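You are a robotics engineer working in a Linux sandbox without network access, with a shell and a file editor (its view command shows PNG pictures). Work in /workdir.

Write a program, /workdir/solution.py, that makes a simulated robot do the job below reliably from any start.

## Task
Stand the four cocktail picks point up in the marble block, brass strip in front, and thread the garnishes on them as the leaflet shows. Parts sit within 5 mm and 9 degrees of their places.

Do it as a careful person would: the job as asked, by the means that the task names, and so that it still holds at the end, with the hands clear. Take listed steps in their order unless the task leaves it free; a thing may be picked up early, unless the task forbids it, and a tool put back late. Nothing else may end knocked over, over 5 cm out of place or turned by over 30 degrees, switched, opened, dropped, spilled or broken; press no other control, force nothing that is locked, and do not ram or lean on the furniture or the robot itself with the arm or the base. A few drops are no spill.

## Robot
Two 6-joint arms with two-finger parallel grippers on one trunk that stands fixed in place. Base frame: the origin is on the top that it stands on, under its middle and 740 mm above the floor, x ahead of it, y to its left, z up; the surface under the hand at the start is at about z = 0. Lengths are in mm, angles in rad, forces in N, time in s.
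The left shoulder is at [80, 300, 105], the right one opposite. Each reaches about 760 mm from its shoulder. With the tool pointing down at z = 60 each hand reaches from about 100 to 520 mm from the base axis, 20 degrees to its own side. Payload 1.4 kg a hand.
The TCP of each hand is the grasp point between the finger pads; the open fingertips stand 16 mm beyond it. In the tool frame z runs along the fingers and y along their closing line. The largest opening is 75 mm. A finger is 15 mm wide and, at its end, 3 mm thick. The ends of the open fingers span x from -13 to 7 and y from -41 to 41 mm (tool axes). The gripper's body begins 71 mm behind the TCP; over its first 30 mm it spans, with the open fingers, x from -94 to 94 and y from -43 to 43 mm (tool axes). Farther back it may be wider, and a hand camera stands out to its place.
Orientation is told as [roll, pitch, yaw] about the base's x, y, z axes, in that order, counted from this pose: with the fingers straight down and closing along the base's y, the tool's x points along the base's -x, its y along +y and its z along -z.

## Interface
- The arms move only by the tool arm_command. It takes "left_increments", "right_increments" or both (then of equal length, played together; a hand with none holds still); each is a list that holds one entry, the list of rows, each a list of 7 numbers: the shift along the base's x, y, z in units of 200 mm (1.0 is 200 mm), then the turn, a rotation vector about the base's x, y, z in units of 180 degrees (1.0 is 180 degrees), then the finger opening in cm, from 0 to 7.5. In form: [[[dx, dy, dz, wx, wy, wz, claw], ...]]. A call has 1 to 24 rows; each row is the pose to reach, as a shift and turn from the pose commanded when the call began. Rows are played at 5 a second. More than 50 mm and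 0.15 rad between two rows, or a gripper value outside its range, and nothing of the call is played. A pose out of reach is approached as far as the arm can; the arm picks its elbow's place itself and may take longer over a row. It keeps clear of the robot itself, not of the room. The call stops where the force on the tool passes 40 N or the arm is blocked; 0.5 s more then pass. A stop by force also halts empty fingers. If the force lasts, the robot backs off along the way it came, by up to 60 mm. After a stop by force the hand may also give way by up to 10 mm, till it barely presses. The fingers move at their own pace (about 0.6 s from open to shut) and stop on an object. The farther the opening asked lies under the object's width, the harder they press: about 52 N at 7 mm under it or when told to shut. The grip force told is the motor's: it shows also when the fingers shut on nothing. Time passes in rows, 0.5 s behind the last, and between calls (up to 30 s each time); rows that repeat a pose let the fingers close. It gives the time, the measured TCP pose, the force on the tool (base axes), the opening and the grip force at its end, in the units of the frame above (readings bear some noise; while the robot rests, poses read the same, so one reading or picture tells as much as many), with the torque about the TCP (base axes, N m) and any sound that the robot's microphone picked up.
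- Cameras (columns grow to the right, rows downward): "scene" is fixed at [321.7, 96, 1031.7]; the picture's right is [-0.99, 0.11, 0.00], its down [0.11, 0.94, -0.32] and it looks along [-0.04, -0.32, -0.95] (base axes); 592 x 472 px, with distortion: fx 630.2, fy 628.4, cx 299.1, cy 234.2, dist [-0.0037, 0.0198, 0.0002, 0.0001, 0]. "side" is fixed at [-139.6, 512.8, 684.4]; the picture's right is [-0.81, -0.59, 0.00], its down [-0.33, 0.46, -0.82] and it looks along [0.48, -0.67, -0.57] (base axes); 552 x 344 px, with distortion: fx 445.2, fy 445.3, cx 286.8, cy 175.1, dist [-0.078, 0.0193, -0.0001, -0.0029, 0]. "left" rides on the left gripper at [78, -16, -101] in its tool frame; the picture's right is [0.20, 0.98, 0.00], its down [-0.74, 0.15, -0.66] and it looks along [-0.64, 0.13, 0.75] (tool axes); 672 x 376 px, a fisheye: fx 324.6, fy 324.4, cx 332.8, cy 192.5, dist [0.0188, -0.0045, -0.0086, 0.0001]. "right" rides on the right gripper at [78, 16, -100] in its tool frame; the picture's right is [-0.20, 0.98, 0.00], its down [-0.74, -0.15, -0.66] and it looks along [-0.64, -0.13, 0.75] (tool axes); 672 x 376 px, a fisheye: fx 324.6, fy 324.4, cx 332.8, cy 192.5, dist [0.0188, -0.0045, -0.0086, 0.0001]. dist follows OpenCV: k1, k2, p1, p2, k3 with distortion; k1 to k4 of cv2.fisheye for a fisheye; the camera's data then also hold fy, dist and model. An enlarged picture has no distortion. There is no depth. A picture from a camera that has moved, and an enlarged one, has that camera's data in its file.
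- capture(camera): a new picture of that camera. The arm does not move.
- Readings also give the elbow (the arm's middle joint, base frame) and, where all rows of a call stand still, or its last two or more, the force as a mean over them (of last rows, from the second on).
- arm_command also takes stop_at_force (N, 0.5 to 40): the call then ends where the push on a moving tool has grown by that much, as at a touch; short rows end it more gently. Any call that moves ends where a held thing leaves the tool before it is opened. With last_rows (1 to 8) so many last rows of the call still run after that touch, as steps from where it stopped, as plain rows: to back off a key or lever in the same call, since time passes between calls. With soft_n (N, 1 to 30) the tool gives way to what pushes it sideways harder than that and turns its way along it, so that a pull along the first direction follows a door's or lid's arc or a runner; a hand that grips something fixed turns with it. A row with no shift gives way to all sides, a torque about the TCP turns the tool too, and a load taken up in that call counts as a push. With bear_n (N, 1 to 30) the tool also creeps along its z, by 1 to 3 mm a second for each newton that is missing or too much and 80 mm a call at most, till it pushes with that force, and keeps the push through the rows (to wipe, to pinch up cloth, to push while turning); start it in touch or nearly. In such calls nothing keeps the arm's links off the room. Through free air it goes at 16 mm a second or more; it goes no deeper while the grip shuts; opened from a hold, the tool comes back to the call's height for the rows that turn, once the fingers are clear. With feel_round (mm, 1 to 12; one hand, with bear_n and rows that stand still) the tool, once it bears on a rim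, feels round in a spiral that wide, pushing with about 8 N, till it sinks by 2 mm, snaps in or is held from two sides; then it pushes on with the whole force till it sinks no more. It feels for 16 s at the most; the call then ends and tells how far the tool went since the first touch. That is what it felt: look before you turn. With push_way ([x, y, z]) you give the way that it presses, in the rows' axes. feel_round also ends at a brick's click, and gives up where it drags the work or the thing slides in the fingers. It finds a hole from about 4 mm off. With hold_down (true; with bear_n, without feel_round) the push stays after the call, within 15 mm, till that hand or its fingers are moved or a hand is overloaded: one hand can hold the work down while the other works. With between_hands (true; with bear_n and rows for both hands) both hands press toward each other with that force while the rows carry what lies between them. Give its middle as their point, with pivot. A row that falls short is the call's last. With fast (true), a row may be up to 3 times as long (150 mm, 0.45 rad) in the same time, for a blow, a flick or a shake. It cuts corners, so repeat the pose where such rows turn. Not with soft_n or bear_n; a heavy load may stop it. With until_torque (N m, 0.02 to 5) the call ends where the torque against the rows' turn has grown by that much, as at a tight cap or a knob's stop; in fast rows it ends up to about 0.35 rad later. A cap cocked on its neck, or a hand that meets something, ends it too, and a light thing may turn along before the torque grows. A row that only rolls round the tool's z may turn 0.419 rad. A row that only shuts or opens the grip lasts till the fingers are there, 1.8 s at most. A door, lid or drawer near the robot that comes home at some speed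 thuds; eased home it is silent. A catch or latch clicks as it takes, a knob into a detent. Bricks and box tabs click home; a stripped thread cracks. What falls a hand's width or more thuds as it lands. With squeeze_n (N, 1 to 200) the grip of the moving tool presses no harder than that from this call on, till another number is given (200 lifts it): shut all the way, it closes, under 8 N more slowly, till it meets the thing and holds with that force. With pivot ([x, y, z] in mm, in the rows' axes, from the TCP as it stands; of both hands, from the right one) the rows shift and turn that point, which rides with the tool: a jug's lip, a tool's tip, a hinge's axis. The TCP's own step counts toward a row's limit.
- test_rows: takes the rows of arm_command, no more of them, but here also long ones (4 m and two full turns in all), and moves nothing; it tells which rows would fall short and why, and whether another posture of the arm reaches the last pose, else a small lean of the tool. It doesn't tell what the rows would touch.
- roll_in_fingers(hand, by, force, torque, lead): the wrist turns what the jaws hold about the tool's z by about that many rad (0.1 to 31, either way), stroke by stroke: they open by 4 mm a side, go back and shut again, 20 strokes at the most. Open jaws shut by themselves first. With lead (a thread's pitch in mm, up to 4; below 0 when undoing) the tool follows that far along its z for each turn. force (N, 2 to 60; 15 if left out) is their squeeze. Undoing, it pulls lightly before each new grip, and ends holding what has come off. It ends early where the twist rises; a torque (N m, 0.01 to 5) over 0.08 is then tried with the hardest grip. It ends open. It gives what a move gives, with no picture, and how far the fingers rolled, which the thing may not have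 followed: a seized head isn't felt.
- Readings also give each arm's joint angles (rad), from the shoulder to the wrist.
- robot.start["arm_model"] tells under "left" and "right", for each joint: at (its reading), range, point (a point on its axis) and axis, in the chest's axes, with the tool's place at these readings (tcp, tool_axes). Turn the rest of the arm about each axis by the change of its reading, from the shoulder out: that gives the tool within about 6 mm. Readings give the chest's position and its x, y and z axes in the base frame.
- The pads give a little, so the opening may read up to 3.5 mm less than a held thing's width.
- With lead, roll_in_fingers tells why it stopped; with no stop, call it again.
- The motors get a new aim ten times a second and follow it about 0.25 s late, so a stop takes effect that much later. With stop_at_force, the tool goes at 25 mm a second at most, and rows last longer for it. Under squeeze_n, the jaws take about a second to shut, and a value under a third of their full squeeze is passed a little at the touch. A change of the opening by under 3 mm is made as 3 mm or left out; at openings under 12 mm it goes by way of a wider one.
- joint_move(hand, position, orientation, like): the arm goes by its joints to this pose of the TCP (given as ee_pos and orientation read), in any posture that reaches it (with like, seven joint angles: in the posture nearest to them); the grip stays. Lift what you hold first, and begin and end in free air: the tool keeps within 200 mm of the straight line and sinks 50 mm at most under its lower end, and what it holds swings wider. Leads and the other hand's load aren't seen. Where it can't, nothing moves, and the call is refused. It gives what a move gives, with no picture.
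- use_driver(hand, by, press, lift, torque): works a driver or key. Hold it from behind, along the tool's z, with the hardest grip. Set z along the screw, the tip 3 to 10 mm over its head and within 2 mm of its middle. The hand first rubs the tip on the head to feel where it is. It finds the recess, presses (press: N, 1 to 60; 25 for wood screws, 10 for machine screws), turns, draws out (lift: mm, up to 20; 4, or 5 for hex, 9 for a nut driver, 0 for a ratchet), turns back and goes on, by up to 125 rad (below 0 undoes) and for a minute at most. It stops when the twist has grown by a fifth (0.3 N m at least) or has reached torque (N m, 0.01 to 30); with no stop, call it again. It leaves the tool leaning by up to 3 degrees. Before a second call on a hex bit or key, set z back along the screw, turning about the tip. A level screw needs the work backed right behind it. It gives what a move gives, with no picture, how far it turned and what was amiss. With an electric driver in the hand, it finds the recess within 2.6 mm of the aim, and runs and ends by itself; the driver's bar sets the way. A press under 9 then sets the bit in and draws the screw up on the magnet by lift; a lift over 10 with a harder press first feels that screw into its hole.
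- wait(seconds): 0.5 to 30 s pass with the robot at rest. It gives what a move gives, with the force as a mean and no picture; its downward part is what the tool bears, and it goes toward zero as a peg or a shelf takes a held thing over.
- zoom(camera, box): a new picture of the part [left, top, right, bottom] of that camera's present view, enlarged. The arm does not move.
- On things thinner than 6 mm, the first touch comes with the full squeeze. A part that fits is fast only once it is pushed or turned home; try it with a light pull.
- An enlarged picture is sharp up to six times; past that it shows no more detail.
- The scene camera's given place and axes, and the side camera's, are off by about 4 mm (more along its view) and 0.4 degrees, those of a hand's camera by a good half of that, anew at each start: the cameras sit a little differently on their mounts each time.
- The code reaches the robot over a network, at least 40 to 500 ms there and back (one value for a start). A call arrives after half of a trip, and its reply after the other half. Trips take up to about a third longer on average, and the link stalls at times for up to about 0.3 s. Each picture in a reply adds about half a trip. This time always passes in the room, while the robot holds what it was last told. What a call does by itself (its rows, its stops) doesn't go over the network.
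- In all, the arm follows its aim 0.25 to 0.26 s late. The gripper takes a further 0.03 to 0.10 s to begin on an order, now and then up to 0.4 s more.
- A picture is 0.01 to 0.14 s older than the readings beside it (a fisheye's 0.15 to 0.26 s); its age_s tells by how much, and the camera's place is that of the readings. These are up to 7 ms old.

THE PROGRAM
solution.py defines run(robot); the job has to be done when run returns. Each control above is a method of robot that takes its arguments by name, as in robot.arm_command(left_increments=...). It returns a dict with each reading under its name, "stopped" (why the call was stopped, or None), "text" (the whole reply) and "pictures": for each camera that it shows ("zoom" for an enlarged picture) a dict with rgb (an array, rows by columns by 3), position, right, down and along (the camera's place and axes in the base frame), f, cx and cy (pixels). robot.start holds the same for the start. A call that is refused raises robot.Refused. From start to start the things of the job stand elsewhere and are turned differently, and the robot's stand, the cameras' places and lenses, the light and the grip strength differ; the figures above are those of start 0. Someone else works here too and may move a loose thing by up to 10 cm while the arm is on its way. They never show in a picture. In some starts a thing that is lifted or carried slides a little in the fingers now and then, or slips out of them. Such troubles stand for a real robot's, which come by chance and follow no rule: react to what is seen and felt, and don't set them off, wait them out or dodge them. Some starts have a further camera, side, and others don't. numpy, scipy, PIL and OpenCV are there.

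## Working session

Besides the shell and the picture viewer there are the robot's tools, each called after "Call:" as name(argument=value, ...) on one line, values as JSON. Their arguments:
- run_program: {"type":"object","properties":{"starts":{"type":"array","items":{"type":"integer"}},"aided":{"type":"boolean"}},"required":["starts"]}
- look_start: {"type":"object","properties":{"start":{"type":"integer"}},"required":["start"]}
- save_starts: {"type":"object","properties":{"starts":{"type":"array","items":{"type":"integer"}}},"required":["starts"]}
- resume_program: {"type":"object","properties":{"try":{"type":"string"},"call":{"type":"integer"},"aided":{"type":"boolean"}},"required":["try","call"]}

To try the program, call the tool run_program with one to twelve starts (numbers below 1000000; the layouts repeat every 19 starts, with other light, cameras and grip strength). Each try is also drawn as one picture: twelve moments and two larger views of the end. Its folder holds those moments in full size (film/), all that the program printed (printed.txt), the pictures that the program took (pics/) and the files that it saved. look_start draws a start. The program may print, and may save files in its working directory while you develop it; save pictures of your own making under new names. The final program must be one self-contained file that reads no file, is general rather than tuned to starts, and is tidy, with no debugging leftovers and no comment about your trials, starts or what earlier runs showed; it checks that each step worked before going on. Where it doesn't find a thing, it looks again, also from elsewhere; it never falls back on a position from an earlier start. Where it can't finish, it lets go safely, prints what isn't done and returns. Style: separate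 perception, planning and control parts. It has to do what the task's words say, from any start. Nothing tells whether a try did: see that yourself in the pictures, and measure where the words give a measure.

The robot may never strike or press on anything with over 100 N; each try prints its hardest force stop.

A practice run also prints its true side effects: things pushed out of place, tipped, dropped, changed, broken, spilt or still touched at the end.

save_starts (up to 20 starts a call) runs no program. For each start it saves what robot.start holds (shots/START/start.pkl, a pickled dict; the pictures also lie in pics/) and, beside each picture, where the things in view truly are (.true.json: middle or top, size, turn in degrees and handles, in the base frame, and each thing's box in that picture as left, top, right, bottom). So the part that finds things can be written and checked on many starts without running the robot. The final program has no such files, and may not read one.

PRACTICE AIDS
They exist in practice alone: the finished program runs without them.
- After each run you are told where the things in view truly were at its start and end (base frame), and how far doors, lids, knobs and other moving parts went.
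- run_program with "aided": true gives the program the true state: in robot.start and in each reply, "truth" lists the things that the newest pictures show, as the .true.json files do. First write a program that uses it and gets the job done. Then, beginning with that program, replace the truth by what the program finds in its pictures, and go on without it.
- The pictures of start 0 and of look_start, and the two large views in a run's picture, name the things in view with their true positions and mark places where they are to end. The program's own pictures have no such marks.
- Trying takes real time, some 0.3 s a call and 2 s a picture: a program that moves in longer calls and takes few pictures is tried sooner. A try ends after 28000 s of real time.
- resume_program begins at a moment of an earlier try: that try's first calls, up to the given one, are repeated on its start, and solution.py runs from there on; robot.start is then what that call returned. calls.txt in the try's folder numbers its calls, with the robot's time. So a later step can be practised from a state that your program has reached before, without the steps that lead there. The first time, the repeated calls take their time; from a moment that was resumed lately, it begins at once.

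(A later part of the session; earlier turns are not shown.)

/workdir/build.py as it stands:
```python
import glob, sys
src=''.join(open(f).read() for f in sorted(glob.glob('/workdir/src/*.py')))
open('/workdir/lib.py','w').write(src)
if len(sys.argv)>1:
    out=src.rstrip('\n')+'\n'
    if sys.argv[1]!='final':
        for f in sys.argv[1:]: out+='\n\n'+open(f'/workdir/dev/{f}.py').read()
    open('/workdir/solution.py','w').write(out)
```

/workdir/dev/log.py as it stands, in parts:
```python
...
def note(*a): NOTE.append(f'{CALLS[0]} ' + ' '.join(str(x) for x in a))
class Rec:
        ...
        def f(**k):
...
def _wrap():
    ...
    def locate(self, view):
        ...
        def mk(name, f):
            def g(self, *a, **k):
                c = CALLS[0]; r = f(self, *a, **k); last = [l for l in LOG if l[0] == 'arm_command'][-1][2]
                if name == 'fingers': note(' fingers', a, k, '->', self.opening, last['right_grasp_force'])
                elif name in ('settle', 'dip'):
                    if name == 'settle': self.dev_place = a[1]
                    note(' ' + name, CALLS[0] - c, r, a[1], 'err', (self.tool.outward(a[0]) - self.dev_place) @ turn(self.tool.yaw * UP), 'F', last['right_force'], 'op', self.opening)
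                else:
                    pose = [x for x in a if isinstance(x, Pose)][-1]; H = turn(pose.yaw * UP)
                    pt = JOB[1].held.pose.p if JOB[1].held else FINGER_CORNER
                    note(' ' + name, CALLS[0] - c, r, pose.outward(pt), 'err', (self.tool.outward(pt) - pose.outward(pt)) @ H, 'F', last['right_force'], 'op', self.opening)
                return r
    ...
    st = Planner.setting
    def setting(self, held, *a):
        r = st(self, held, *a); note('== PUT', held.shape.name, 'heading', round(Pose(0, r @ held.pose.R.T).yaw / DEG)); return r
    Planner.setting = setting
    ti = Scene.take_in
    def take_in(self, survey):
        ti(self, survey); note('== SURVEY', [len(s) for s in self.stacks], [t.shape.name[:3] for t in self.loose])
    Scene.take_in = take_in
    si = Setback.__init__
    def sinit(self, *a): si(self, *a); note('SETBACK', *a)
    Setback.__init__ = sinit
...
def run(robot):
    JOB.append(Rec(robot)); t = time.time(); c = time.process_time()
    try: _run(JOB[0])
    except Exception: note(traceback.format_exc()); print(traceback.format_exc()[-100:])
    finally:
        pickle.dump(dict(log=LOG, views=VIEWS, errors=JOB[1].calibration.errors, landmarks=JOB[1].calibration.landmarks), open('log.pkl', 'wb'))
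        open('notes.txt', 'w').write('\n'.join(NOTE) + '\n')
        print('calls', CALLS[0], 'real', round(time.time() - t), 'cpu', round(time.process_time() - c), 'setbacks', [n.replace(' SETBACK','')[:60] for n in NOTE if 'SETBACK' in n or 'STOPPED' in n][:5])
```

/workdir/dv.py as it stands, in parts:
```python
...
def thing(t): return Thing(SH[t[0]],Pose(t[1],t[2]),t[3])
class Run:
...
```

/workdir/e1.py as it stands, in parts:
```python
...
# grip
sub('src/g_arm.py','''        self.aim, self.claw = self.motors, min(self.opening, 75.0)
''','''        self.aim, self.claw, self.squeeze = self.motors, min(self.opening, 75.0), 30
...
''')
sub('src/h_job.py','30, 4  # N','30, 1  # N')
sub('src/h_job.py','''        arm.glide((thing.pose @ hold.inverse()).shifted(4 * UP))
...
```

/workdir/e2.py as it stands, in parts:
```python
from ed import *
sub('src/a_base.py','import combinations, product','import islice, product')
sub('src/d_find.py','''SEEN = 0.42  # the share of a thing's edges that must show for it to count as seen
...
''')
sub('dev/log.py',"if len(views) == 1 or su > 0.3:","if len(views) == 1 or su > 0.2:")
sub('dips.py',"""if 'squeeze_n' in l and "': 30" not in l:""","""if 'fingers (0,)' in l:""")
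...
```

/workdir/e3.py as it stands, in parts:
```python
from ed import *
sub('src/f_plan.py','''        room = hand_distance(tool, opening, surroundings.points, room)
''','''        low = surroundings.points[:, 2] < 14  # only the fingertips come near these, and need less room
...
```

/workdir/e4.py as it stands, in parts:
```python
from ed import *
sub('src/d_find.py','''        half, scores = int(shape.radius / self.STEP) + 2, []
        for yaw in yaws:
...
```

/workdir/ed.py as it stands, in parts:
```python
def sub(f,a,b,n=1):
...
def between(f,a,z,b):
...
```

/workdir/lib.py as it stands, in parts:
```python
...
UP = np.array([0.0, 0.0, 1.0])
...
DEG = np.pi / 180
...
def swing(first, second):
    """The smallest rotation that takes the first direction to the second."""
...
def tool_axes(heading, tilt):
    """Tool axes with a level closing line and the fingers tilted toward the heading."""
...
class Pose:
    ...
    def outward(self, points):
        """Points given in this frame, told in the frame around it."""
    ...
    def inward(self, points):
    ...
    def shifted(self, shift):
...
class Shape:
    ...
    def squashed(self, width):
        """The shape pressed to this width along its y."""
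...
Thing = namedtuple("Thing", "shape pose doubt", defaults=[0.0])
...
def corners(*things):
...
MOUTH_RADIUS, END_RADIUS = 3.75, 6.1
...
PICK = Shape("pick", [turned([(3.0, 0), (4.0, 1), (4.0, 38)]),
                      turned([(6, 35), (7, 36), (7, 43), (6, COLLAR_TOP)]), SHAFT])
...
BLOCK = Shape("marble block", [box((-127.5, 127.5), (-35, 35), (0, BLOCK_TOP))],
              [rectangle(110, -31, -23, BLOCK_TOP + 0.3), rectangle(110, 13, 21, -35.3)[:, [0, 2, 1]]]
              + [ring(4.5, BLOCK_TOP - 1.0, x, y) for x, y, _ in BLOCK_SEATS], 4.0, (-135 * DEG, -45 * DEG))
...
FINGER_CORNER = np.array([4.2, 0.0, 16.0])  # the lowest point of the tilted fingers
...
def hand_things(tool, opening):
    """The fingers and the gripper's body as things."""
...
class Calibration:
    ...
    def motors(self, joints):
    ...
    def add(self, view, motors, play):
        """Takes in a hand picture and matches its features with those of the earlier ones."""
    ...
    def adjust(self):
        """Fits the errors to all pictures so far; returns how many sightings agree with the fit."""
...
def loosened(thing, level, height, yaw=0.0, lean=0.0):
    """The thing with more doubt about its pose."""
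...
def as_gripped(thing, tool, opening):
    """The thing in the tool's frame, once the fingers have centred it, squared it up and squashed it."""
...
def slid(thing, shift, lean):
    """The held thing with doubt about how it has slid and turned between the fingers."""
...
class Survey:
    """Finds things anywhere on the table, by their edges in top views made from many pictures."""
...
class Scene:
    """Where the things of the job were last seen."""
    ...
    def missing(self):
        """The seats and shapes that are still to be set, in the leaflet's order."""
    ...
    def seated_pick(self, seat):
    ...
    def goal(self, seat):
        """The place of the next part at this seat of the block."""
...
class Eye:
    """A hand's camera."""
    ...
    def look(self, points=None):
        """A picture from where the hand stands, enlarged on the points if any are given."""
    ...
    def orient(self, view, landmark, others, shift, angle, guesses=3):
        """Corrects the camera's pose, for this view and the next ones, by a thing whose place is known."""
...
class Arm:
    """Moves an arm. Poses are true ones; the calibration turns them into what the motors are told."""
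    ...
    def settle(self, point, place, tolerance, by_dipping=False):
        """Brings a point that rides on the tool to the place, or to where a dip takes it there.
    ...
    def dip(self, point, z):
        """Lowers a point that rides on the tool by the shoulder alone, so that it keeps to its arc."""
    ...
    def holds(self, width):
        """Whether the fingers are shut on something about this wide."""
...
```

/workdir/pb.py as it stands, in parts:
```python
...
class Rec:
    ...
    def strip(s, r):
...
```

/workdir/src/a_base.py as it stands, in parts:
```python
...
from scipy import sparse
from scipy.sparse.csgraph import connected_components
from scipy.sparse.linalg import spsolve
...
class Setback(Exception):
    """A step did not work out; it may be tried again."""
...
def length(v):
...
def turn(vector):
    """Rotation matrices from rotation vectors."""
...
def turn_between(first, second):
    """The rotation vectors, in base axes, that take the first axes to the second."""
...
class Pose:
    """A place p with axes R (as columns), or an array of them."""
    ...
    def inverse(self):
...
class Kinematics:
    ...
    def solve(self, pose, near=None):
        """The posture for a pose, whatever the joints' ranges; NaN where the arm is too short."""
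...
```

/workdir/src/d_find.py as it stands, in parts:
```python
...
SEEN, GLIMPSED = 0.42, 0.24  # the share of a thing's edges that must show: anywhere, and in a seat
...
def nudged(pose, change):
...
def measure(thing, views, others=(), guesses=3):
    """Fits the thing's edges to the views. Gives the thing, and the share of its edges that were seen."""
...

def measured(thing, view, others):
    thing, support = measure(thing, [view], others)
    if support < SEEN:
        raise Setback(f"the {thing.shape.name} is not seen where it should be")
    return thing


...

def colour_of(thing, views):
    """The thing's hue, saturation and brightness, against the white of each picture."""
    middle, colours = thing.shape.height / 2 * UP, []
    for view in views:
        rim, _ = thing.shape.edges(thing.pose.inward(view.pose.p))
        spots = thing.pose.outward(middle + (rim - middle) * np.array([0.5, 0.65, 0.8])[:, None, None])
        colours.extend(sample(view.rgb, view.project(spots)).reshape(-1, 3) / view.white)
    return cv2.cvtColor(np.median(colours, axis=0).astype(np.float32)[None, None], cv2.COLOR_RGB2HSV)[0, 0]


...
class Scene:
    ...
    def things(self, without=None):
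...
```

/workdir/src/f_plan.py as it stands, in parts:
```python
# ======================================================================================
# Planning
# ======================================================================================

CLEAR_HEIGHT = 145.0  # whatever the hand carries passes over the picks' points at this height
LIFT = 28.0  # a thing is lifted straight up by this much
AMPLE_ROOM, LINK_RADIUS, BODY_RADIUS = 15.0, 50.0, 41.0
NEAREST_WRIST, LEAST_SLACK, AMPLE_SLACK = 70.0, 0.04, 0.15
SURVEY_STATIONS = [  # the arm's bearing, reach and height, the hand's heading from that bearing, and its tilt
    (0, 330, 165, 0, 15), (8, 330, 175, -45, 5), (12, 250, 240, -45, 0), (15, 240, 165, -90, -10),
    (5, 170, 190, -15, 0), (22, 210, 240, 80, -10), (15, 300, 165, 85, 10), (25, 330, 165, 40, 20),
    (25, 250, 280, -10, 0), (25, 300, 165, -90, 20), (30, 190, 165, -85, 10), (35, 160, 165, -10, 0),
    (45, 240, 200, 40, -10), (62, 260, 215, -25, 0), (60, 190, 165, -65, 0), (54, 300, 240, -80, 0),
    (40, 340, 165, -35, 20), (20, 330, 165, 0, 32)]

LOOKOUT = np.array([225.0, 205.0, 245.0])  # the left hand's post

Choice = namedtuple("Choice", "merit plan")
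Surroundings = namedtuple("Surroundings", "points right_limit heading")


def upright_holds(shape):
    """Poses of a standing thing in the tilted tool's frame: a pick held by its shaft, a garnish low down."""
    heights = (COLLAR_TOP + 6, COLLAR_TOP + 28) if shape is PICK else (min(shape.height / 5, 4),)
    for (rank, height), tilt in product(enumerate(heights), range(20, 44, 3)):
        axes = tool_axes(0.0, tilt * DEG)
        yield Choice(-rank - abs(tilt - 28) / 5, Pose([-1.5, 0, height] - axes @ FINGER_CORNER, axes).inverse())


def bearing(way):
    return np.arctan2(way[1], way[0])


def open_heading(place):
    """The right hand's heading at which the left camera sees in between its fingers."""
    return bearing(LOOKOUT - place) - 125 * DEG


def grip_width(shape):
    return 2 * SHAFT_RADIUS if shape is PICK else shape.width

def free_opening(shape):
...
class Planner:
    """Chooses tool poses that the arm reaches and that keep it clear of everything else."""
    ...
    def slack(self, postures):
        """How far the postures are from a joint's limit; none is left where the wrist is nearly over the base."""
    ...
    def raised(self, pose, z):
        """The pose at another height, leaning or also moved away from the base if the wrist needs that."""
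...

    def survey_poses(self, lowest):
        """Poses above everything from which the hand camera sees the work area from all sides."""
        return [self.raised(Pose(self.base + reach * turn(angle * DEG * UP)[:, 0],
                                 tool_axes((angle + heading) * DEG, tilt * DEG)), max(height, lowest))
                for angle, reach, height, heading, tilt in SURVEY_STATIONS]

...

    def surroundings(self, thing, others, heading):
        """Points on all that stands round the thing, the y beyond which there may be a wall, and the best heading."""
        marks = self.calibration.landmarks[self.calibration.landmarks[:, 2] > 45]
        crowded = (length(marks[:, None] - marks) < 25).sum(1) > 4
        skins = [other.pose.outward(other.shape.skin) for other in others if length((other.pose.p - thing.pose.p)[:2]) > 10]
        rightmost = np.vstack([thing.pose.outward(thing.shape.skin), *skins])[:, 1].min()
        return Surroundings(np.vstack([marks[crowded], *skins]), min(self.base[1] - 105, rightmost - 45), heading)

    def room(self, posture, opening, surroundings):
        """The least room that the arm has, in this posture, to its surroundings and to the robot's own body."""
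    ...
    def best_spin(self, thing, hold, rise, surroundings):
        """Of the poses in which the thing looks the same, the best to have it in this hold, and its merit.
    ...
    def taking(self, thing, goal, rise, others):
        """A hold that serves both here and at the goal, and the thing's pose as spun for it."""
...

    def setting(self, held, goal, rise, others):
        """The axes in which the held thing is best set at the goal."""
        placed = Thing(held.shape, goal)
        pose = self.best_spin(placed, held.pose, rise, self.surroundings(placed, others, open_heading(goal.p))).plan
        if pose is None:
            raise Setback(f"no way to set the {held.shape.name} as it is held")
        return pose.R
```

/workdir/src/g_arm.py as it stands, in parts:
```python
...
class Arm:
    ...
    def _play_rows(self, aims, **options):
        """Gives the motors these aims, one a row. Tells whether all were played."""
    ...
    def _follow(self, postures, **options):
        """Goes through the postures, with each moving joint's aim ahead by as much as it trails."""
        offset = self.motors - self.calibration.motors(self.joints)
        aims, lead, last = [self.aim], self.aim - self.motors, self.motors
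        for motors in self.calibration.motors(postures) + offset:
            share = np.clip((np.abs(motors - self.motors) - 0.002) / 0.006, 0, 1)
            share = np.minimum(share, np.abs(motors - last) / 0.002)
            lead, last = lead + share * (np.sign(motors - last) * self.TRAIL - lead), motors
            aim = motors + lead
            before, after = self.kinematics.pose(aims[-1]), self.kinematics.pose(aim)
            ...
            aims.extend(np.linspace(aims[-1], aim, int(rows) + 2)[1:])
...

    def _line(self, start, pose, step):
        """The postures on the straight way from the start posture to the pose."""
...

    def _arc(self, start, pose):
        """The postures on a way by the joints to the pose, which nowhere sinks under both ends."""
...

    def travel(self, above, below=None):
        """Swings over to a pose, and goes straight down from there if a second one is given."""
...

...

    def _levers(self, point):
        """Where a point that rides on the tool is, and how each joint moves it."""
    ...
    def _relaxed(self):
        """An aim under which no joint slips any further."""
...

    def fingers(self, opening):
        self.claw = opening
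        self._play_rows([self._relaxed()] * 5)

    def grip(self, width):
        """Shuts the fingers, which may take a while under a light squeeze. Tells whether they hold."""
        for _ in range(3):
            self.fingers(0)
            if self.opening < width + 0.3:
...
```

View /workdir/v/a.png

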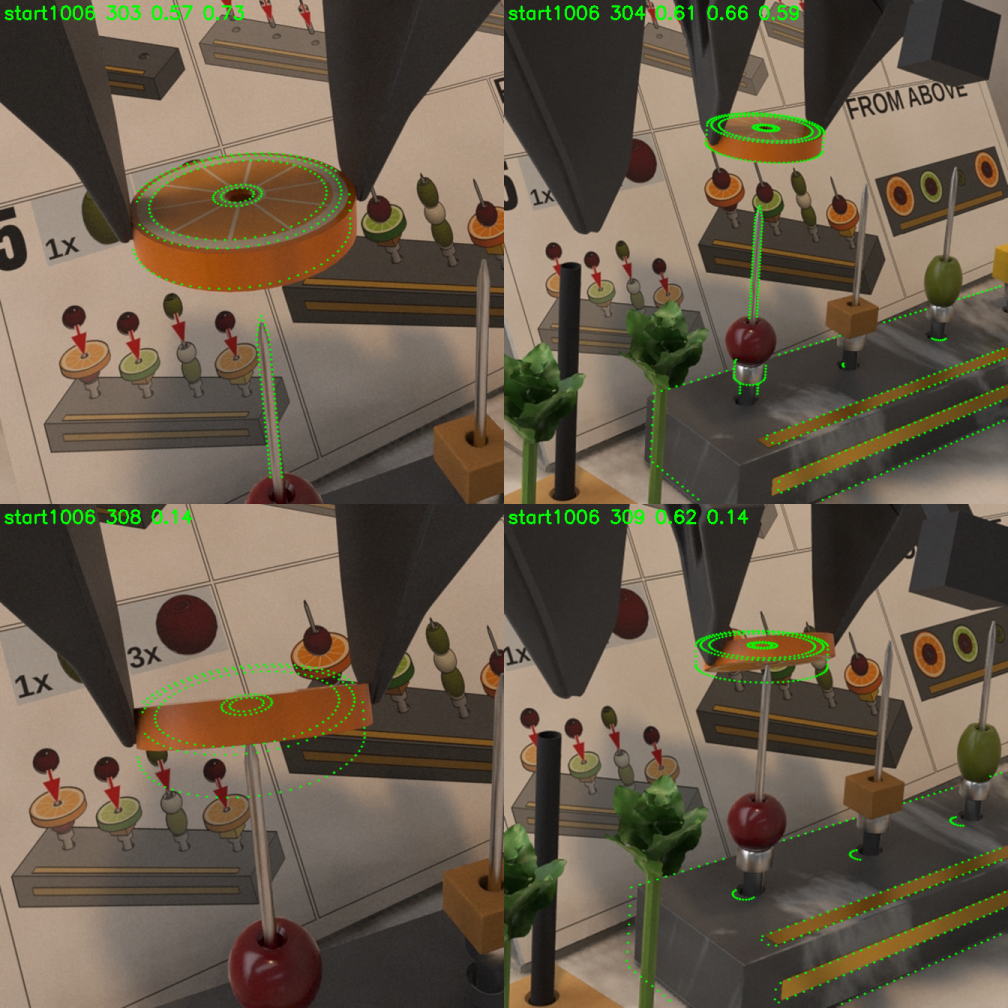

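```bash
cd /workdir && cp -r src src_024 && cat > e5.py <<'EOF'
from ed import *
sub('src/a_base.py','from scipy.sparse.csgraph','from scipy.linalg import block_diag\nfrom scipy.sparse.csgraph')
between('src/d_find.py','def measured(','def colour_of','''class Pairing:
    """The held thing and what it goes on or in, measured together in two views.

    The near view, from the working hand, shows them where the arm takes them to be; the side view
    shows them where the survey has them. The offset between the two is found along with both poses.
    """

    HELD, SEAT = NEAR, SIDE = 0, 1
    OFFSET_DOUBT = 2.2 ** 2 * np.eye(3)

    def __init__(self, held, seat, near, side, others):
        self.things, self.views, self.others = (held, seat), (near, side), others
        self.change, self.doubt = np.zeros(15), block_diag(held.doubt, seat.doubt, self.OFFSET_DOUBT)

    @property
    def offset(self):
        return self.change[12:]

    def _slope(self, thing, view):
        slope = np.eye(6, 15, 6 * thing)
        slope[:3, 12:] = (thing - view) * self.things[thing].pose.R.T
        return slope

    def expected(self, thing, view):
        """One of the things as one of the views should show it."""
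        (shape, pose, _), slope = self.things[thing], self._slope(thing, view)
        return Thing(shape, nudged(pose, slope @ self.change), slope @ self.doubt @ slope.T)

    def observe(self, thing, view, guesses=3):
        """Takes in what one view shows of one thing. Tells whether it shows it."""
        others = [*self.others, self.expected(1 - thing, view), *self.views[1 - view].screens]
        before = self.expected(thing, view)
        after, support = measure(before, [self.views[view]], others, guesses)
        if support > SEEN:
            step = before.pose.inverse() @ after.pose
            gain = self.doubt @ self._slope(thing, view).T @ np.linalg.pinv(before.doubt, 1e-10)
            self.change = self.change + gain @ np.r_[step.p, turn_between(np.eye(3), step.R)]
            self.doubt = self.doubt + gain @ (after.doubt - before.doubt) @ gain.T
        return support > SEEN


''')
sub('src/f_plan.py','''    def survey_poses(''','''    def way_up(self, pose, z):
        """Poses that lead from this one up to a height, as straight as the wrist allows."""
        return [self.raised(pose, level) for level in np.arange(z, pose.p[2] + 8, -19)[::-1]]

    def survey_poses(''')
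between('src/g_arm.py','    def _line(','    def _arc(','''    def _lines(self, start, poses, step):
        """The postures on straight ways from the start posture through the poses."""
        postures = [start]
        for pose in poses:
            first = self.kinematics.pose(postures[-1])
            shift, rotation = pose.p - first.p, turn_between(first.R, pose.R)
            shares = np.linspace(0, 1, int(max(length(shift) / step, length(rotation) / 0.1)) + 2)[1:, None]
            way = Pose(first.p + shares * shift, turn(shares * rotation) @ first.R)
            postures.extend(self.kinematics.solve(way, postures[-1]))
            if self.kinematics.slack(self.calibration.motors(np.array(postures))).min() < -0.03:
                raise Setback("the way is out of reach")
        return postures[1:]

''')
between('src/g_arm.py','    def travel(','    def _levers(','''    def travel(self, first, *further):
        """Swings over to a pose, and goes straight on from there through any further ones."""
        postures = self._arc(self.joints, first)
        if not self._follow([*postures, *self._lines(postures[-1], further, 20)]):
            raise Setback("the arm was stopped on its way")

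    def glide(self, *poses, step=12.0, **options):
        """Goes straight through the poses. Tells whether nothing stopped it."""
        return not poses or self._follow(self._lines(self.joints, poses, step), **options)

''')
sub('src/g_arm.py','self.calibration.motors(postures) + offset','self.calibration.motors(np.array(postures)) + offset')
between('src/g_arm.py','    def fingers(',None,'''    def fingers(self, opening):
        """Opens or shuts the fingers with the arm at rest."""
        self._play_rows([self._relaxed()])
        self.claw = opening
        self._play_rows([self.aim] * 5)


''')
EOF
python3 e5.py; sed -n '/Traceback/,$p' runs/020_start1014/notes.txt | head -5; grep -B8 -m1 SETBACK runs/020_start1014/notes.txt | cut -c1-140; cat runs/020*/notes.txt | grep triangu | awk '{k=$4; for(i=5;i<8;i++) if ($i ~ /^0\./) {s=$i; break}; n[k]++; if (s<0.42) b[k]++} END {for (k in n) print k, n[k], b[k]+0}'; cat t10.py
```

```text
143 Traceback (most recent call last):
  File "solution.py", line 1447, in run
    try: _run(JOB[0])
         ~~~~^^^^^^^^
  File "solution.py", line 1367, in run
137  travel 1 None [ 168.9 -316.6  120.5] err [ 1.9 -0.3  1. ] F [0.8, 1.3, 1.0] op 23.1
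138   fit measure pick 0.76 [ 169.  -318.4    3.4] d [ 0.  -0.  -0.1] lean [0.2 1.3]
139  glide 1 True [ 169.2 -316.4   79.4] err [-2.1  0.6 -0.9] F [1.9, -2.1, 1.4] op 23.1
140   fit measure pick 0.71 [ 169.1 -318.5    3.5] d [0.1 0.  0.1] lean [0.2 1.4]
141  settle 1 True [ 169.4 -316.4   75.5] err [-0.3  0.7 -0.4] F [0.8, -1.0, 1.6] op 23.1
142  fingers (0,) {} -> 2.1 30.0
143  glide 1 True [ 169.6 -317.9   31.5] err [ 0.1 -1.7 -1.6] F [-1.3, 0.5, -3.6] op 2.1
143 == PUT pick heading -10
143 SETBACK the way is out of reach
lime 24 0
orange 54 5
olive 76 0
candied 28 0
pearl 24 0
pineapple 28 0
pick 453 14
cherry 100 0
from dv import *
names={'red cherry':CHERRY,'green olive':OLIVE,'pearl onion':ONION,'orange wheel':ORANGE,'lime wheel':LIME,'candied ginger':GINGER,'pineapple cube':PINEAPPLE,'steel cocktail pick':PICK,'marble pick block':BLOCK}
def layout(s):
    st=pickle.load(open(f'shots/{s}/start.pkl','rb')); K=Kinematics(st,'right'); C=Calibration(K,rp(st).inverse()@camera_pose(st['pictures']['right'])); P=Planner(C)
    L={}
    for cam in ('scene','side','left','right'):
        try:
            for t in json.load(open(f'shots/{s}/pics/000_{cam}.true.json'))['things']: L[t['name'],tuple(t['centre'])]=t
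        except FileNotFoundError: pass
    T=[Thing(names[t['name']],Pose([*t['centre'][:2],t['foot_top_z'][0]],turn(t['yaw']*DEG*UP))) for t in L.values() if t['name'] in names]
    pk=sorted([t for t in T if t.shape is PICK],key=lambda t:t.pose.p[0]); d=pk[-1].pose.p-pk[0].pose.p
    T.append(Thing(HOLDER,Pose([*((pk[0].pose.p+pk[-1].pose.p)/2)[:2],0],turn(np.arctan2(d[1],d[0])*UP))))
    O=sorted([t.pose.p for t in T if t.shape is ORANGE],key=lambda p:p[1])
    T.append(Thing(TRAY,Pose([*((O[0]+O[1])/2)[:2],0],turn(bearing(O[0]-O[1])*UP))@Pose([0,-55,0])))
    return P,T
if __name__=='__main__':
  for s in eval(sys.argv[1]):
    P,T=layout(s)
    if len(sys.argv)>2: P.calibration.errors=Run(sys.argv[2]).C.errors
    B=[t for t in T if t.shape is BLOCK][0]
    free=list(T); out=[]; t0=time.time(); top=[9+COLLAR_TOP]*4
    for seat,sh in [(i,PICK) for i in range(4)]+[(i,RECIPE[i][l-3]) for l in range(3) for i in range(4)]:
        c=sorted([t for t in free if t.shape is sh],key=lambda t:-length(t.pose.p-P.base))
        if not c: continue
        th=c[0]; free=[t for t in free if t is not th]; T=[t for t in T if t is not th]
        g=B.pose@Pose(BLOCK_SEATS[seat] if sh is PICK else [*BLOCK_SEATS[seat][:2],top[seat]])
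        if sh is not PICK: top[seat]+=sh.height
        try:
            rise=(85 if sh is PICK else 150-g.p[2]); hold,pose=P.taking(th,g,rise,T); R=P.setting(Thing(sh,hold),g,rise,T)
            a,b=pose@hold.inverse(),Pose(g.p,R)@hold.inverse(); z=215 if sh is PICK else 165
            ra,rb=(P.room(P.kinematics.solve(x),free_opening(sh),P.surroundings(Thing(sh,y),T,0)) for x,y in ((a,pose),(b,g)))
            sa,sb=(length((P.raised(x,z).p-x.p)[:2]) for x in (a,b))
            if 0: out.append(f'{35-(b.yaw-open_heading(g.p))/DEG:.0f}t{np.arccos(-a.R[2,2])/DEG:.0f}')
            sl=min(P.slack(P.kinematics.solve(x)) for x in (a,b,a.shifted(LIFT*UP),b.shifted(rise*UP)))
            if min(ra,rb)<8 or sa+sb>0 or sl<.08: out.append(f'{sh.name[:3]} t{np.arccos(-a.R[2,2])/DEG:.0f} h{a.yaw/DEG:.0f}/{b.yaw/DEG:.0f} r{ra:.0f}/{rb:.0f} s{sl:.2f}'+(f' S{sa:.0f}/{sb:.0f}' if sa+sb else ''))
        except (Setback,TypeError) as e: out.append(f'{sh.name[:3]} FAIL{th.pose.p}{e}')
        T.append(Thing(sh,g))
    print(s,len(T),round(time.time()-t0),' '.join(out),flush=True)
```

```bash
cd /workdir && cat > e6.py <<'EOF'
from ed import *
between('src/f_plan.py','    def survey_poses(','    def surroundings(','''    def survey_poses(self, lowest, veer):
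        """Poses above everything from which the hand camera sees the work area from all sides."""
        return [self.raised(Pose(self.base + reach * turn((angle + veer) * DEG * UP)[:, 0],
                                 tool_axes((angle + veer + heading) * DEG, tilt * DEG)), max(height, lowest))
                for angle, reach, height, heading, tilt in SURVEY_STATIONS]

    def lookout_pose(self, post, place):
        """The left hand's pose at the post from which its camera sees the place between the open fingers."""
        return self.raised(Pose(post, tool_axes(bearing(place - post) - 2 * DEG, 32 * DEG)), post[2])

''')
between('src/f_plan.py','    def setting(',None,'''    def setting(self, held, goal, rise, others):
        """The pose in which the held thing is best set at the goal; None if it can't be as it is held."""
        placed = Thing(held.shape, goal)
        return self.best_spin(placed, held.pose, rise, self.surroundings(placed, others, open_heading(goal.p))).plan

    def returning(self, held, source, others):
        """The tool's pose that has the held thing back where it came from, as upright as the arm allows."""
        righting = turn_between(np.eye(3), swing(source.tool_axes @ held.pose.axis, UP))
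        surroundings = self.surroundings(Thing(held.shape, Pose(source.place)), others, None)
        for share in np.linspace(1, 0, 11):
            tool = Pose(0 * UP, turn(share * righting) @ source.tool_axes)
            thing = held._replace(pose=tool @ held.pose)
            lowest = corners(thing, *hand_things(tool, free_opening(held.shape)))[:, 2].min()
            tool = tool.shifted(source.place - [*thing.pose.p[:2], lowest - 2])
            posture = self.kinematics.solve(tool)
            if self.slack(posture) > 0 and self.room(posture, free_opening(held.shape), surroundings) > 1:
                break
        return tool


''')
sub('src/f_plan.py','''Surroundings = namedtuple''','''Source = namedtuple("Source", "place tool_axes")  # where and how a thing was taken
Surroundings = namedtuple''')
sub('src/f_plan.py','''  # the left hand's post
''','''  # the left hand's post
OUTLOOKS = [(0, [0, 0, 0]), (14, [60, 10, 20]), (7, [0, -15, 55])]  # other bearings of the survey and shifts of that post
''')
open('src/h_job.py','w').write('''# ======================================================================================
# The job
# ======================================================================================

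class Job:
    """Sets the parts one by one, and looks anew at everything after any setback."""

    ATTEMPTS = 6  # for each part
    PICK_SQUEEZE, FOOD_SQUEEZE = 30, 1  # N
    APPROACH, HOVER, ENTRY = 30.0, 12.0, -10.0  # heights of a part's foot over the mouth of its seat

    def __init__(self, robot):
        self.arm, self.setbacks = Arm(robot, "right"), (Setback, robot.Refused)
        self.calibration = self.arm.calibration
        self.eye, self.lookout = Eye(robot, self.arm), Eye(robot, Arm(robot, "left"))
        self.planner, self.scene = Planner(self.calibration), Scene()
        self.held = self.source = None  # the thing in the fingers, in the tool's frame, and where it came from
        self.calibrated = False

    def work(self):
        failures = 0
        while self.scene.missing() and failures < self.ATTEMPTS:
            try:
                self.survey(*OUTLOOKS[max(failures - 1, 0) % len(OUTLOOKS)])
                for seat, shape in self.scene.missing():
                    self.fetch(seat, shape)
                    self.put(seat, shape)
                    failures = 0
            except self.setbacks as setback:
                print(f"Setback: {setback}")
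                failures += 1

    def withdraw(self):
        """Sets down what is still held and takes the hand clear of the work."""
        for step in (self.put_back, self.rise, lambda: self.arm.travel(self.planner.survey_poses(self.clear_height(), 0)[8])):
            try:
                step()
            except self.setbacks as setback:
                print(f"While withdrawing: {setback}")

    # ---- getting about

    def holding(self):
        """Whether the thing that was taken is still in the fingers."""
        if self.held is not None and not self.arm.holds(grip_width(self.held.shape)):
            self.held = None
        return self.held is not None

    def check_hold(self):
        if not self.holding():
            raise Setback("the part is no longer in the fingers")

    def clear_height(self):
        """The TCP's height at which the hand and its load pass over everything."""
        hang = 0.0 if self.held is None else length(self.held.pose.p)
        return CLEAR_HEIGHT + max(hang, 20.0)

    def rise(self):
        if not self.arm.glide(*self.planner.way_up(self.arm.tool, self.clear_height()), step=20):
            raise Setback("the arm was stopped on its way up")

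    def go_over(self, pose):
        self.rise()
        self.arm.travel(*self.planner.way_up(pose, self.clear_height())[::-1], pose)

    # ---- looking

    def survey(self, veer, post_shift):
        self.rise()
        if not self.holding():
            self.arm.claw = 14
        views = []
        for pose in self.planner.survey_poses(self.clear_height(), veer):
            self.arm.travel(pose)
            views.append(self.eye.look())
        if not self.calibrated:
            for view in views:
                self.calibration.add(view, view.motors, view.play)
            self.calibrated = self.calibration.adjust() > 500
        for view in views:
            self.eye.locate(view)
        self.scene.take_in(Survey(views))
        self.post_lookout(LOOKOUT + post_shift)

    def post_lookout(self, post):
        """Brings the left hand's camera to the post, and learns from the block where it truly stands."""
        lookout, block, planner = self.lookout, self.scene.block, Planner(self.lookout.calibration)
        lookout.arm.glide(*planner.way_up(lookout.arm.tool, post[2]), step=20)
        lookout.arm.travel(planner.lookout_pose(post, block.pose.p))
        others = [*self.scene.things(without=block), *hand_things(self.arm.tool, self.arm.opening)]
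        lookout.orient(lookout.look(), block, others, 10, 0.045, 60)
        lookout.orient(lookout.look(corners(block)), block, others, 4, 0.005, 6)

    def remeasure(self, thing, level, height, others, lean=0.005):
        points = corners(thing)
        if thing.shape is PICK:
            points[:, 2] = points[:, 2].clip(20, 90)
        thing, support = measure(loosened(thing, level, height, 0.03, lean), [self.eye.look(points)], others)
        if support < SEEN:
            raise Setback(f"the {thing.shape.name} is not seen where it should be")
        return thing

    def check_seat(self, seat):
        """Measures the held thing and its seat with both hand cameras. Gives the seat's offset for the arm."""
        self.check_hold()
        scene, stack, hole = self.scene, self.scene.stacks[seat], self.scene.hole(seat)
        held = loosened(self.held._replace(pose=self.arm.tool @ self.held.pose), 0.5, 0, 0.01, 0.005)
        if stack:
            base, others = loosened(scene.seated_pick(seat), 0.8, 0.6, 0, 0.03), [scene.block, *stack[1:]]
            near = self.eye.look(held.pose.p + np.outer([40, -60], UP))
        else:
            base, others = loosened(Thing(BLOCK, scene.block.pose), 0.3, 0.3, 0.002, 0.001), []
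            near = self.eye.look(np.array([held.pose.p + 55 * UP, hole - 10 * UP]))
        side = self.lookout.look(np.array([held.pose.p + (30 if stack else 50) * UP, hole - 10 * UP]))
        self.lookout.orient(side, scene.block, [held, *near.screens, *sum(scene.stacks, [])], 0.3, 0.004)
        for shift, lean, guesses in ((2.0, 0.08, 3), (4.0, 0.35, 30)):
            pair = Pairing(slid(held, shift, lean), base, near, side, others)
            if pair.observe(pair.HELD, pair.NEAR, guesses):
                break
        else:
            self.put_back()
            raise Setback(f"the {held.shape.name} is not seen in the fingers")
        pair.observe(pair.HELD, pair.SIDE)
        if stack:
            pair.observe(pair.SEAT, pair.SIDE)
        self.held = held._replace(pose=self.arm.tool.inverse() @ pair.expected(pair.HELD, pair.NEAR).pose, doubt=0.0)
        if not pair.observe(pair.SEAT, pair.NEAR):
            raise Setback(f"the {base.shape.name} is not seen where it should be")
        held = pair.expected(pair.HELD, pair.NEAR)
        self.held = held._replace(pose=self.arm.tool.inverse() @ held.pose)
        if not stack:
            return pair.expected(pair.SEAT, pair.NEAR).pose.outward(scene.block.pose.inward(hole)) - hole
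        stack[0] = pair.expected(pair.SEAT, pair.SIDE)
        return pair.offset

    # ---- taking a part

    def fetch(self, seat, shape):
        """Takes the farthest loose thing of this shape that there is a grip for, unless one is held already."""
        if self.holding() and self.held.shape.name == shape.name:
            return
        self.put_back()
        scene = self.scene
        for thing in sorted(scene.loose, key=lambda thing: -length(thing.pose.p - self.planner.base)):
            if thing.shape is shape:
                plan = self.planner.taking(thing, scene.goal(seat), self.stroke(seat), scene.things(without=thing))
                if plan is not None:
                    scene.loose = [other for other in scene.loose if other is not thing]
                    return self.take(Thing(shape, plan[1]), plan[0])
        raise Setback(f"no {shape.name} is seen that can be gripped")

    def take(self, thing, hold):
        arm, shape, others = self.arm, thing.shape, self.scene.things()
        self.rise()
        arm.claw = free_opening(shape)
        way = self.planner.way_up(thing.pose @ hold.inverse(), (thing.pose @ hold.inverse()).p[2] + 45)
        self.go_over(way[-1])
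        thing = self.remeasure(thing, 2.0, 1.2, others)
        arm.squeeze = self.PICK_SQUEEZE if shape is PICK else self.FOOD_SQUEEZE
        arm.glide((thing.pose @ hold.inverse()).shifted(5 * UP))
        thing = self.remeasure(thing, 0.5, 0.4, others)
        arm.settle(FINGER_CORNER, (thing.pose @ hold.inverse()).outward(FINGER_CORNER), 1.0)
        arm.fingers(0)
        if not arm.holds(grip_width(shape)):
            arm.fingers(free_opening(shape))
            raise Setback(f"the fingers did not close on the {shape.name}")
        self.held, self.source = as_gripped(thing, arm.tool, arm.opening), Source(thing.pose.p, arm.tool.R)
        arm.glide(arm.tool.shifted(LIFT * UP))
        self.check_hold()

    def put_back(self):
        """Stands the held thing, if there is one, where it was taken."""
        if self.holding():
            tool = self.planner.returning(self.held, self.source, self.scene.things())
            self.go_over(self.planner.raised(tool, tool.p[2] + LIFT))
            self.arm.settle(self.held.pose.p, tool.outward(self.held.pose.p) + LIFT * UP, 1.0)
            self.arm.glide(tool, stop_at_force=12)
            self.let_go()

    def let_go(self):
        self.arm.fingers(free_opening(self.held.shape))
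        self.held = None

    # ---- setting a part

    def stroke(self, seat):
        """How far a part goes straight down to its place."""
        return (self.scene.mouth(seat) - self.scene.goal(seat).p)[2] + self.APPROACH

    def carrying(self, axes, place):
        """The tool's pose that has the held thing in these axes with its foot at the place."""
        return Pose(place, axes) @ self.held.pose.inverse()

    def put(self, seat, shape):
        scene = self.scene
        for _ in range(4):
            pose = self.planner.setting(self.held, scene.goal(seat), self.stroke(seat), scene.things())
            if pose is not None and self.insert(seat, pose.R):
                self.let_go()
                scene.stacks[seat].append(self.remeasure(Thing(shape, scene.goal(seat)), 1.5, 1.0, scene.things(), 0.04))
                return
        self.put_back()
        raise Setback(f"the {shape.name} could not be set as it was held")

    def insert(self, seat, axes):
        """Brings the held thing down into its seat. Tells whether it went in."""
        arm, scene, axis = self.arm, self.scene, self.held.pose.axis
        self.go_over(self.carrying(axes, scene.mouth(seat) + self.APPROACH * UP))
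        mouth = self.check_seat(seat) + scene.mouth(seat)
        if axis @ self.held.pose.axis < np.cos(5 * DEG):
            return False
        arm.glide(self.carrying(axes, mouth + self.HOVER * UP))
        arm.settle(self.held.pose.p, mouth, 0.9, by_dipping=True)
        mouth = self.check_seat(seat) + scene.mouth(seat)
        arm.settle(self.held.pose.p, mouth, 0.45 if self.held.shape is PICK else 0.7, by_dipping=True)
        arm.dip(self.held.pose.p, mouth[2] + self.ENTRY)
        offset = self.check_seat(seat)
        miss = arm.tool.outward(self.held.pose.p) - offset - scene.mouth(seat)
        if miss[2] > self.ENTRY / 2 or length(miss[:2]) > MOUTH_RADIUS:
            return False
        place = scene.goal(seat).p + offset + 4.5 * UP
        arm.glide(self.carrying(axes, place), step=8, stop_at_force=12)
        return length(arm.tool.outward(self.held.pose.p) - place) < 8


def run(robot):
    job = Job(robot)
    job.work()
    job.withdraw()
    for seat, shape in job.scene.missing():
        print(f"Not done: the {shape.name} at seat {seat + 1}")
''')
sub('dev/log.py',"round(Pose(0, r @ held.pose.R.T).yaw / DEG))","r and round(Pose(0, r.R @ held.pose.R.T).yaw / DEG))")
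sub('dev/log.py',"                c = CALLS[0]; r = f(self, *a, **k)","                if not a: return f(self, *a, **k)\n                c = CALLS[0]; r = f(self, *a, **k)")
sub('dev/log.py',"    si = Setback.__init__","""    cs = Job.check_seat
    def check_seat(self, seat):
        r = cs(self, seat); H = turn(self.arm.tool.yaw * UP); h = self.held.pose
        note(' SEAT offset', r @ H, 'miss', (self.arm.tool.outward(h.p) - r - self.scene.mouth(seat)) @ H, 'held', h.outward(self.held.shape.height / 2 * UP), round(np.arctan2(h.axis[0], -h.axis[2]) / DEG, 1)); return r
    Job.check_seat = check_seat
    si = Setback.__init__""")
sub('dev/log.py',"'setbacks', [n.replace(' SETBACK','')[:60] for n in NOTE if 'SETBACK' in n or 'STOPPED' in n][:5])","[n[:60] for n in NOTE if 'STOPPED' in n][:3])")
EOF
python3 e6.py && python3 build.py log && python3 t10.py 'range(19)'
```

```text
Traceback (most recent call last):
  File "/workdir/t10.py", line 30, in <module>
    a,b=pose@hold.inverse(),Pose(g.p,R)@hold.inverse(); z=215 if sh is PICK else 165
                            ~~~~~~~~~~~^~~~~~~~~~~~~~~
  File "/workdir/lib.py", line 85, in __matmul__
    return Pose(self.p + (self.R @ other.p[..., None])[..., 0], self.R @ other.R)
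                          ~~~~~~~^~~~~~~~~~~~~~~~~~~~
  File "/workdir/lib.py", line 85, in __matmul__
    return Pose(self.p + (self.R @ other.p[..., None])[..., 0], self.R @ other.R)
                                   ^^^^^^^
AttributeError: 'numpy.ndarray' object has no attribute 'p'
```

```bash
cd /workdir && sed -i 's/R=P.setting(Thing(sh,hold),g,rise,T)$/R=P.setting(Thing(sh,hold),g,rise,T).R/' t10.py && cat > t47.py <<'EOF'
from dv import *
# replay of the seat checks of an old run with Pairing
for name in sys.argv[1:]:
    r=Run(name); F=r.fits; line=[]; last=None
    for i,(k,o) in enumerate(F):
        if k['by']=='orient' and i+4<len(F) and F[i+1][0]['by']=='triangulated' and F[i+3][0]['by']=='triangulated':
            side,near=r.view(k['views'][0]),r.view(F[i+2][0]['views'][0])
            h=thing(F[i+1][0]['before']); h=Thing(h.shape.squashed(near.opening+1.1),h.pose,np.diag([.6,.8,.4,.015,.015,.015*bool(h.shape.yaws)])**2)
            h=slid(loosened(h,.5,0,.01,.005),2,.08); b=thing(F[i+3][0]['before']); b=loosened(Thing(PICK,b.pose),.8,.6,0,.03)
            P=Pairing(h,b,near,side,[thing(x) for x in F[i+2][0]['others']])
            ok=[P.observe(*a) for a in ((0,0),(0,1),(1,1),(1,0))]; H=turn(near.tool.yaw*UP)
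            miss=(P.expected(0,0).pose.p-P.expected(1,0).pose.outward(118*UP))@H
            old=(F[i+2][1]['after'][1]-thing(F[i+4][1]['after']).pose.outward(118*UP))@H
            if miss[2]>20: print(*line); line=[h.shape.name[:3]]
            if miss[2]>-20: line.append(''.join('.' if x else 'X' for x in ok).strip('.')+'o'+str(np.round(P.offset@H,1))+' d'+str(np.round(miss-old,1))+(' m'+str(np.round(miss[:2],1)) if miss[2]<-3 else ''))
    print(*line)
EOF
python3 t47.py 020_start1006 020_start1008 | sed 's/  */ /g; s/\[ /[/g' & python3 t10.py 'range(19)' > /tmp/t10.txt; wait; cat /tmp/t10.txt
```

```text
che o[-1.7 -1.8 0.1] d[0.9 -0.9 0. ] o[-0.2 -0.2 0.1] d[0.2 -0.1 -0.5] o[0.5 0.5 -1. ] d[-0.5 0.6 0.5] m[-0.4 -0.7]
can o[-1.2 -0.4 0.7] d[0.3 -0.2 -0.1] o[-0.7 -0.5 0.4] d[0.5 -0.2 -0.7] o[-1. -0.3 1. ] d[0.6 -0.4 -1.2] m[1.2 0.1]
oli o[-1.1 -0.4 -0.2] d[0.2 -0.1 0.4] o[-0.5 -0.4 0.6] d[0.2 -0.1 -0.5] o[-0.7 -0.5 0.2] d[0.3 -0.2 -0.8] m[-0.1 -0.7]
pin o[-1. -0. -0.1] d[-0. 0. 0.7] o[-0.1 0.3 0.2] d[-0. 0. -0.] o[-0.1 0. -0.7] d[0. -0. -0.1] m[0.4 -0.1]
ora o[-1.7 -2.5 1.2] d[4.2 -2.1 -1.8]

che o[-1.4 0.6 -0.2] d[-0. 0.2 0.4] o[-0.7 0.7 0.3] d[-0.1 0.2 -0.6] o[-0.3 0.6 0.3] d[-0.2 0.1 -0.7] m[0.1 0.2]
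can o[-1.3 1. 0.3] d[-0.1 0.1 0.6] o[-1.3 0.6 0.8] d[-0. -0. -0.9] o[-1.3 0.6 0.5] d[-0.1 0.1 -0.8] m[-0.3 1.1]
oli o[-0.9 0.1 -0.1] d[0. 0.1 0.8] o[-1.2 0.2 0.6] d[0.1 -0. -1.1] o[-1.4 0.3 0.6] d[0.1 -0. -1.1] m[-0.1 -0.5]
pin o[-1. 2. -1.7] d[-0.2 0.3 2.7] o[-0.1 1.3 -0.4] d[-0.2 0.2 0.4] o[-0.4 1.5 0.1] d[-0.2 0.3 -0. ] m[0.2 0.5]
ora o[-2. 0.2 0.4] d[0. -0. -0.1] o[-1.2 0.3 1. ] d[0.1 -0.1 -0.3] o[-1. 0.3 0.7] d[-0. 0. 1.] m[0.5 0.2]
lim o[0.1 2.6 0.2] d[0.6 1.3 1.6] o[0.3 2.9 0.4] d[0.6 1.3 1.1] o[0.1 2.6 0.6] d[0.7 1.6 0.8] m[0.6 1.1]
pea o[-0.6 -0. -0.7] d[0.1 -0. 1. ] o[-0.3 -0.1 0.1] d[0. -0. 0.6] o[-0.8 -0.4 0.6] d[0.2 -0.1 1.5] m[-0. 0.4]
ora o[0.6 1.4 -1.5] d[-0.3 0.3 0.8] o[0.2 1.5 -0.7] d[-0.3 0.4 0.6] o[0.2 0.8 -0.4] d[-0.3 0.6 1. ] m[0.2 0.5]
che o[1.6 0.8 -0.6] d[-0.5 0.5 -0.5] o[1.8 0.2 -1. ] d[0. -0. -0.] o[1.7 0.7 -1. ] d[-0.1 0.3 0.3] m[0.4 0.1]
che o[1.8 0.6 -1.4] d[-0.4 0.4 0.7] o[1.9 0.5 -0.8] d[-0.4 0.4 -0.5] o[2.1 0.6 -1.2] d[-0.3 0.4 -0.3] m[-0.8 0.3]
oli o[1.6 0.6 -1.7] d[-0.3 0.2 1.1] o[0.5 0.9 -0.7] d[-0.1 0.2 0.6] o[1.2 0.4 -1.4] d[-0.2 0.2 2.8] m[0.5 0.7]
oli o[0.9 1.3 -2. ] d[-0.2 0.2 1.8] o[0.3 1.5 -0.8] d[-0.2 0.4 1. ] o[-0. 1.7 -1. ] d[-0.6 0.7 3.2] m[0.6 0.3]
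oli o[1. 1.1 -2. ] d[-0.2 0.2 2.3] o[0.4 2. -1. ] d[-0.4 0.5 1.4] o[0.4 1.7 -1.4] d[-0.4 0.5 1.9] m[0.6 0.4]
oli o[1.4 1.4 -1.9] d[-0.4 0.3 2.1] o[0.3 1.1 -1.5] d[-0.2 0.2 1.6] o[1.3 0.4 -1.8] d[-0.2 0.2 3. ] m[-0.4 0.6]
oli o[1. 1.6 -2.4] d[-0.4 0.3 2.6] o[0.3 1.5 -1.8] d[-0.3 0.2 2. ] o[0.4 1.1 -2. ] d[-0.4 0.2 4.4] m[0.4 0.6]
che o[2.6 2.7 -2.8] d[-0.3 1.3 2.4] o[0.6 2.6 -2.5] d[-1.2 1.3 2.8] o[0.5 2.2 -2.1] d[-1.1 1.3 1.9] m[-1.2 0.8]
0 18 14 pic t29 h-46/-9 r15/15 s0.38 S15/0
1 18 15 che t41 h102/7 r11/15 s0.36 S15/0
2 18 14 
3 18 14 
4 18 15 
5 18 13 
6 18 14 
7 18 14 pic t23 h-46/-11 r12/15 s0.19 S45/0 che t35 h142/5 r15/15 s0.12 S45/0
8 18 15 pic t29 h-88/-6 r13/15 s0.11 S60/0 che t32 h128/2 r13/15 s0.20 S45/0
9 18 13 
10 18 13 
11 18 13 
12 18 15 
13 18 14 che t41 h115/-2 r15/15 s0.35 S30/0
14 18 12 
15 18 13 
16 18 14 che t29 h89/4 r11/15 s0.38 S15/0
17 18 13 
18 18 15 pic t29 h-68/-1 r14/15 s0.21 S15/0 pic t23 h-53/-8 r4/15 s0.17 S45/0
```

```bash
cd /workdir && python3 build.py log
```

```text
(no output)
```

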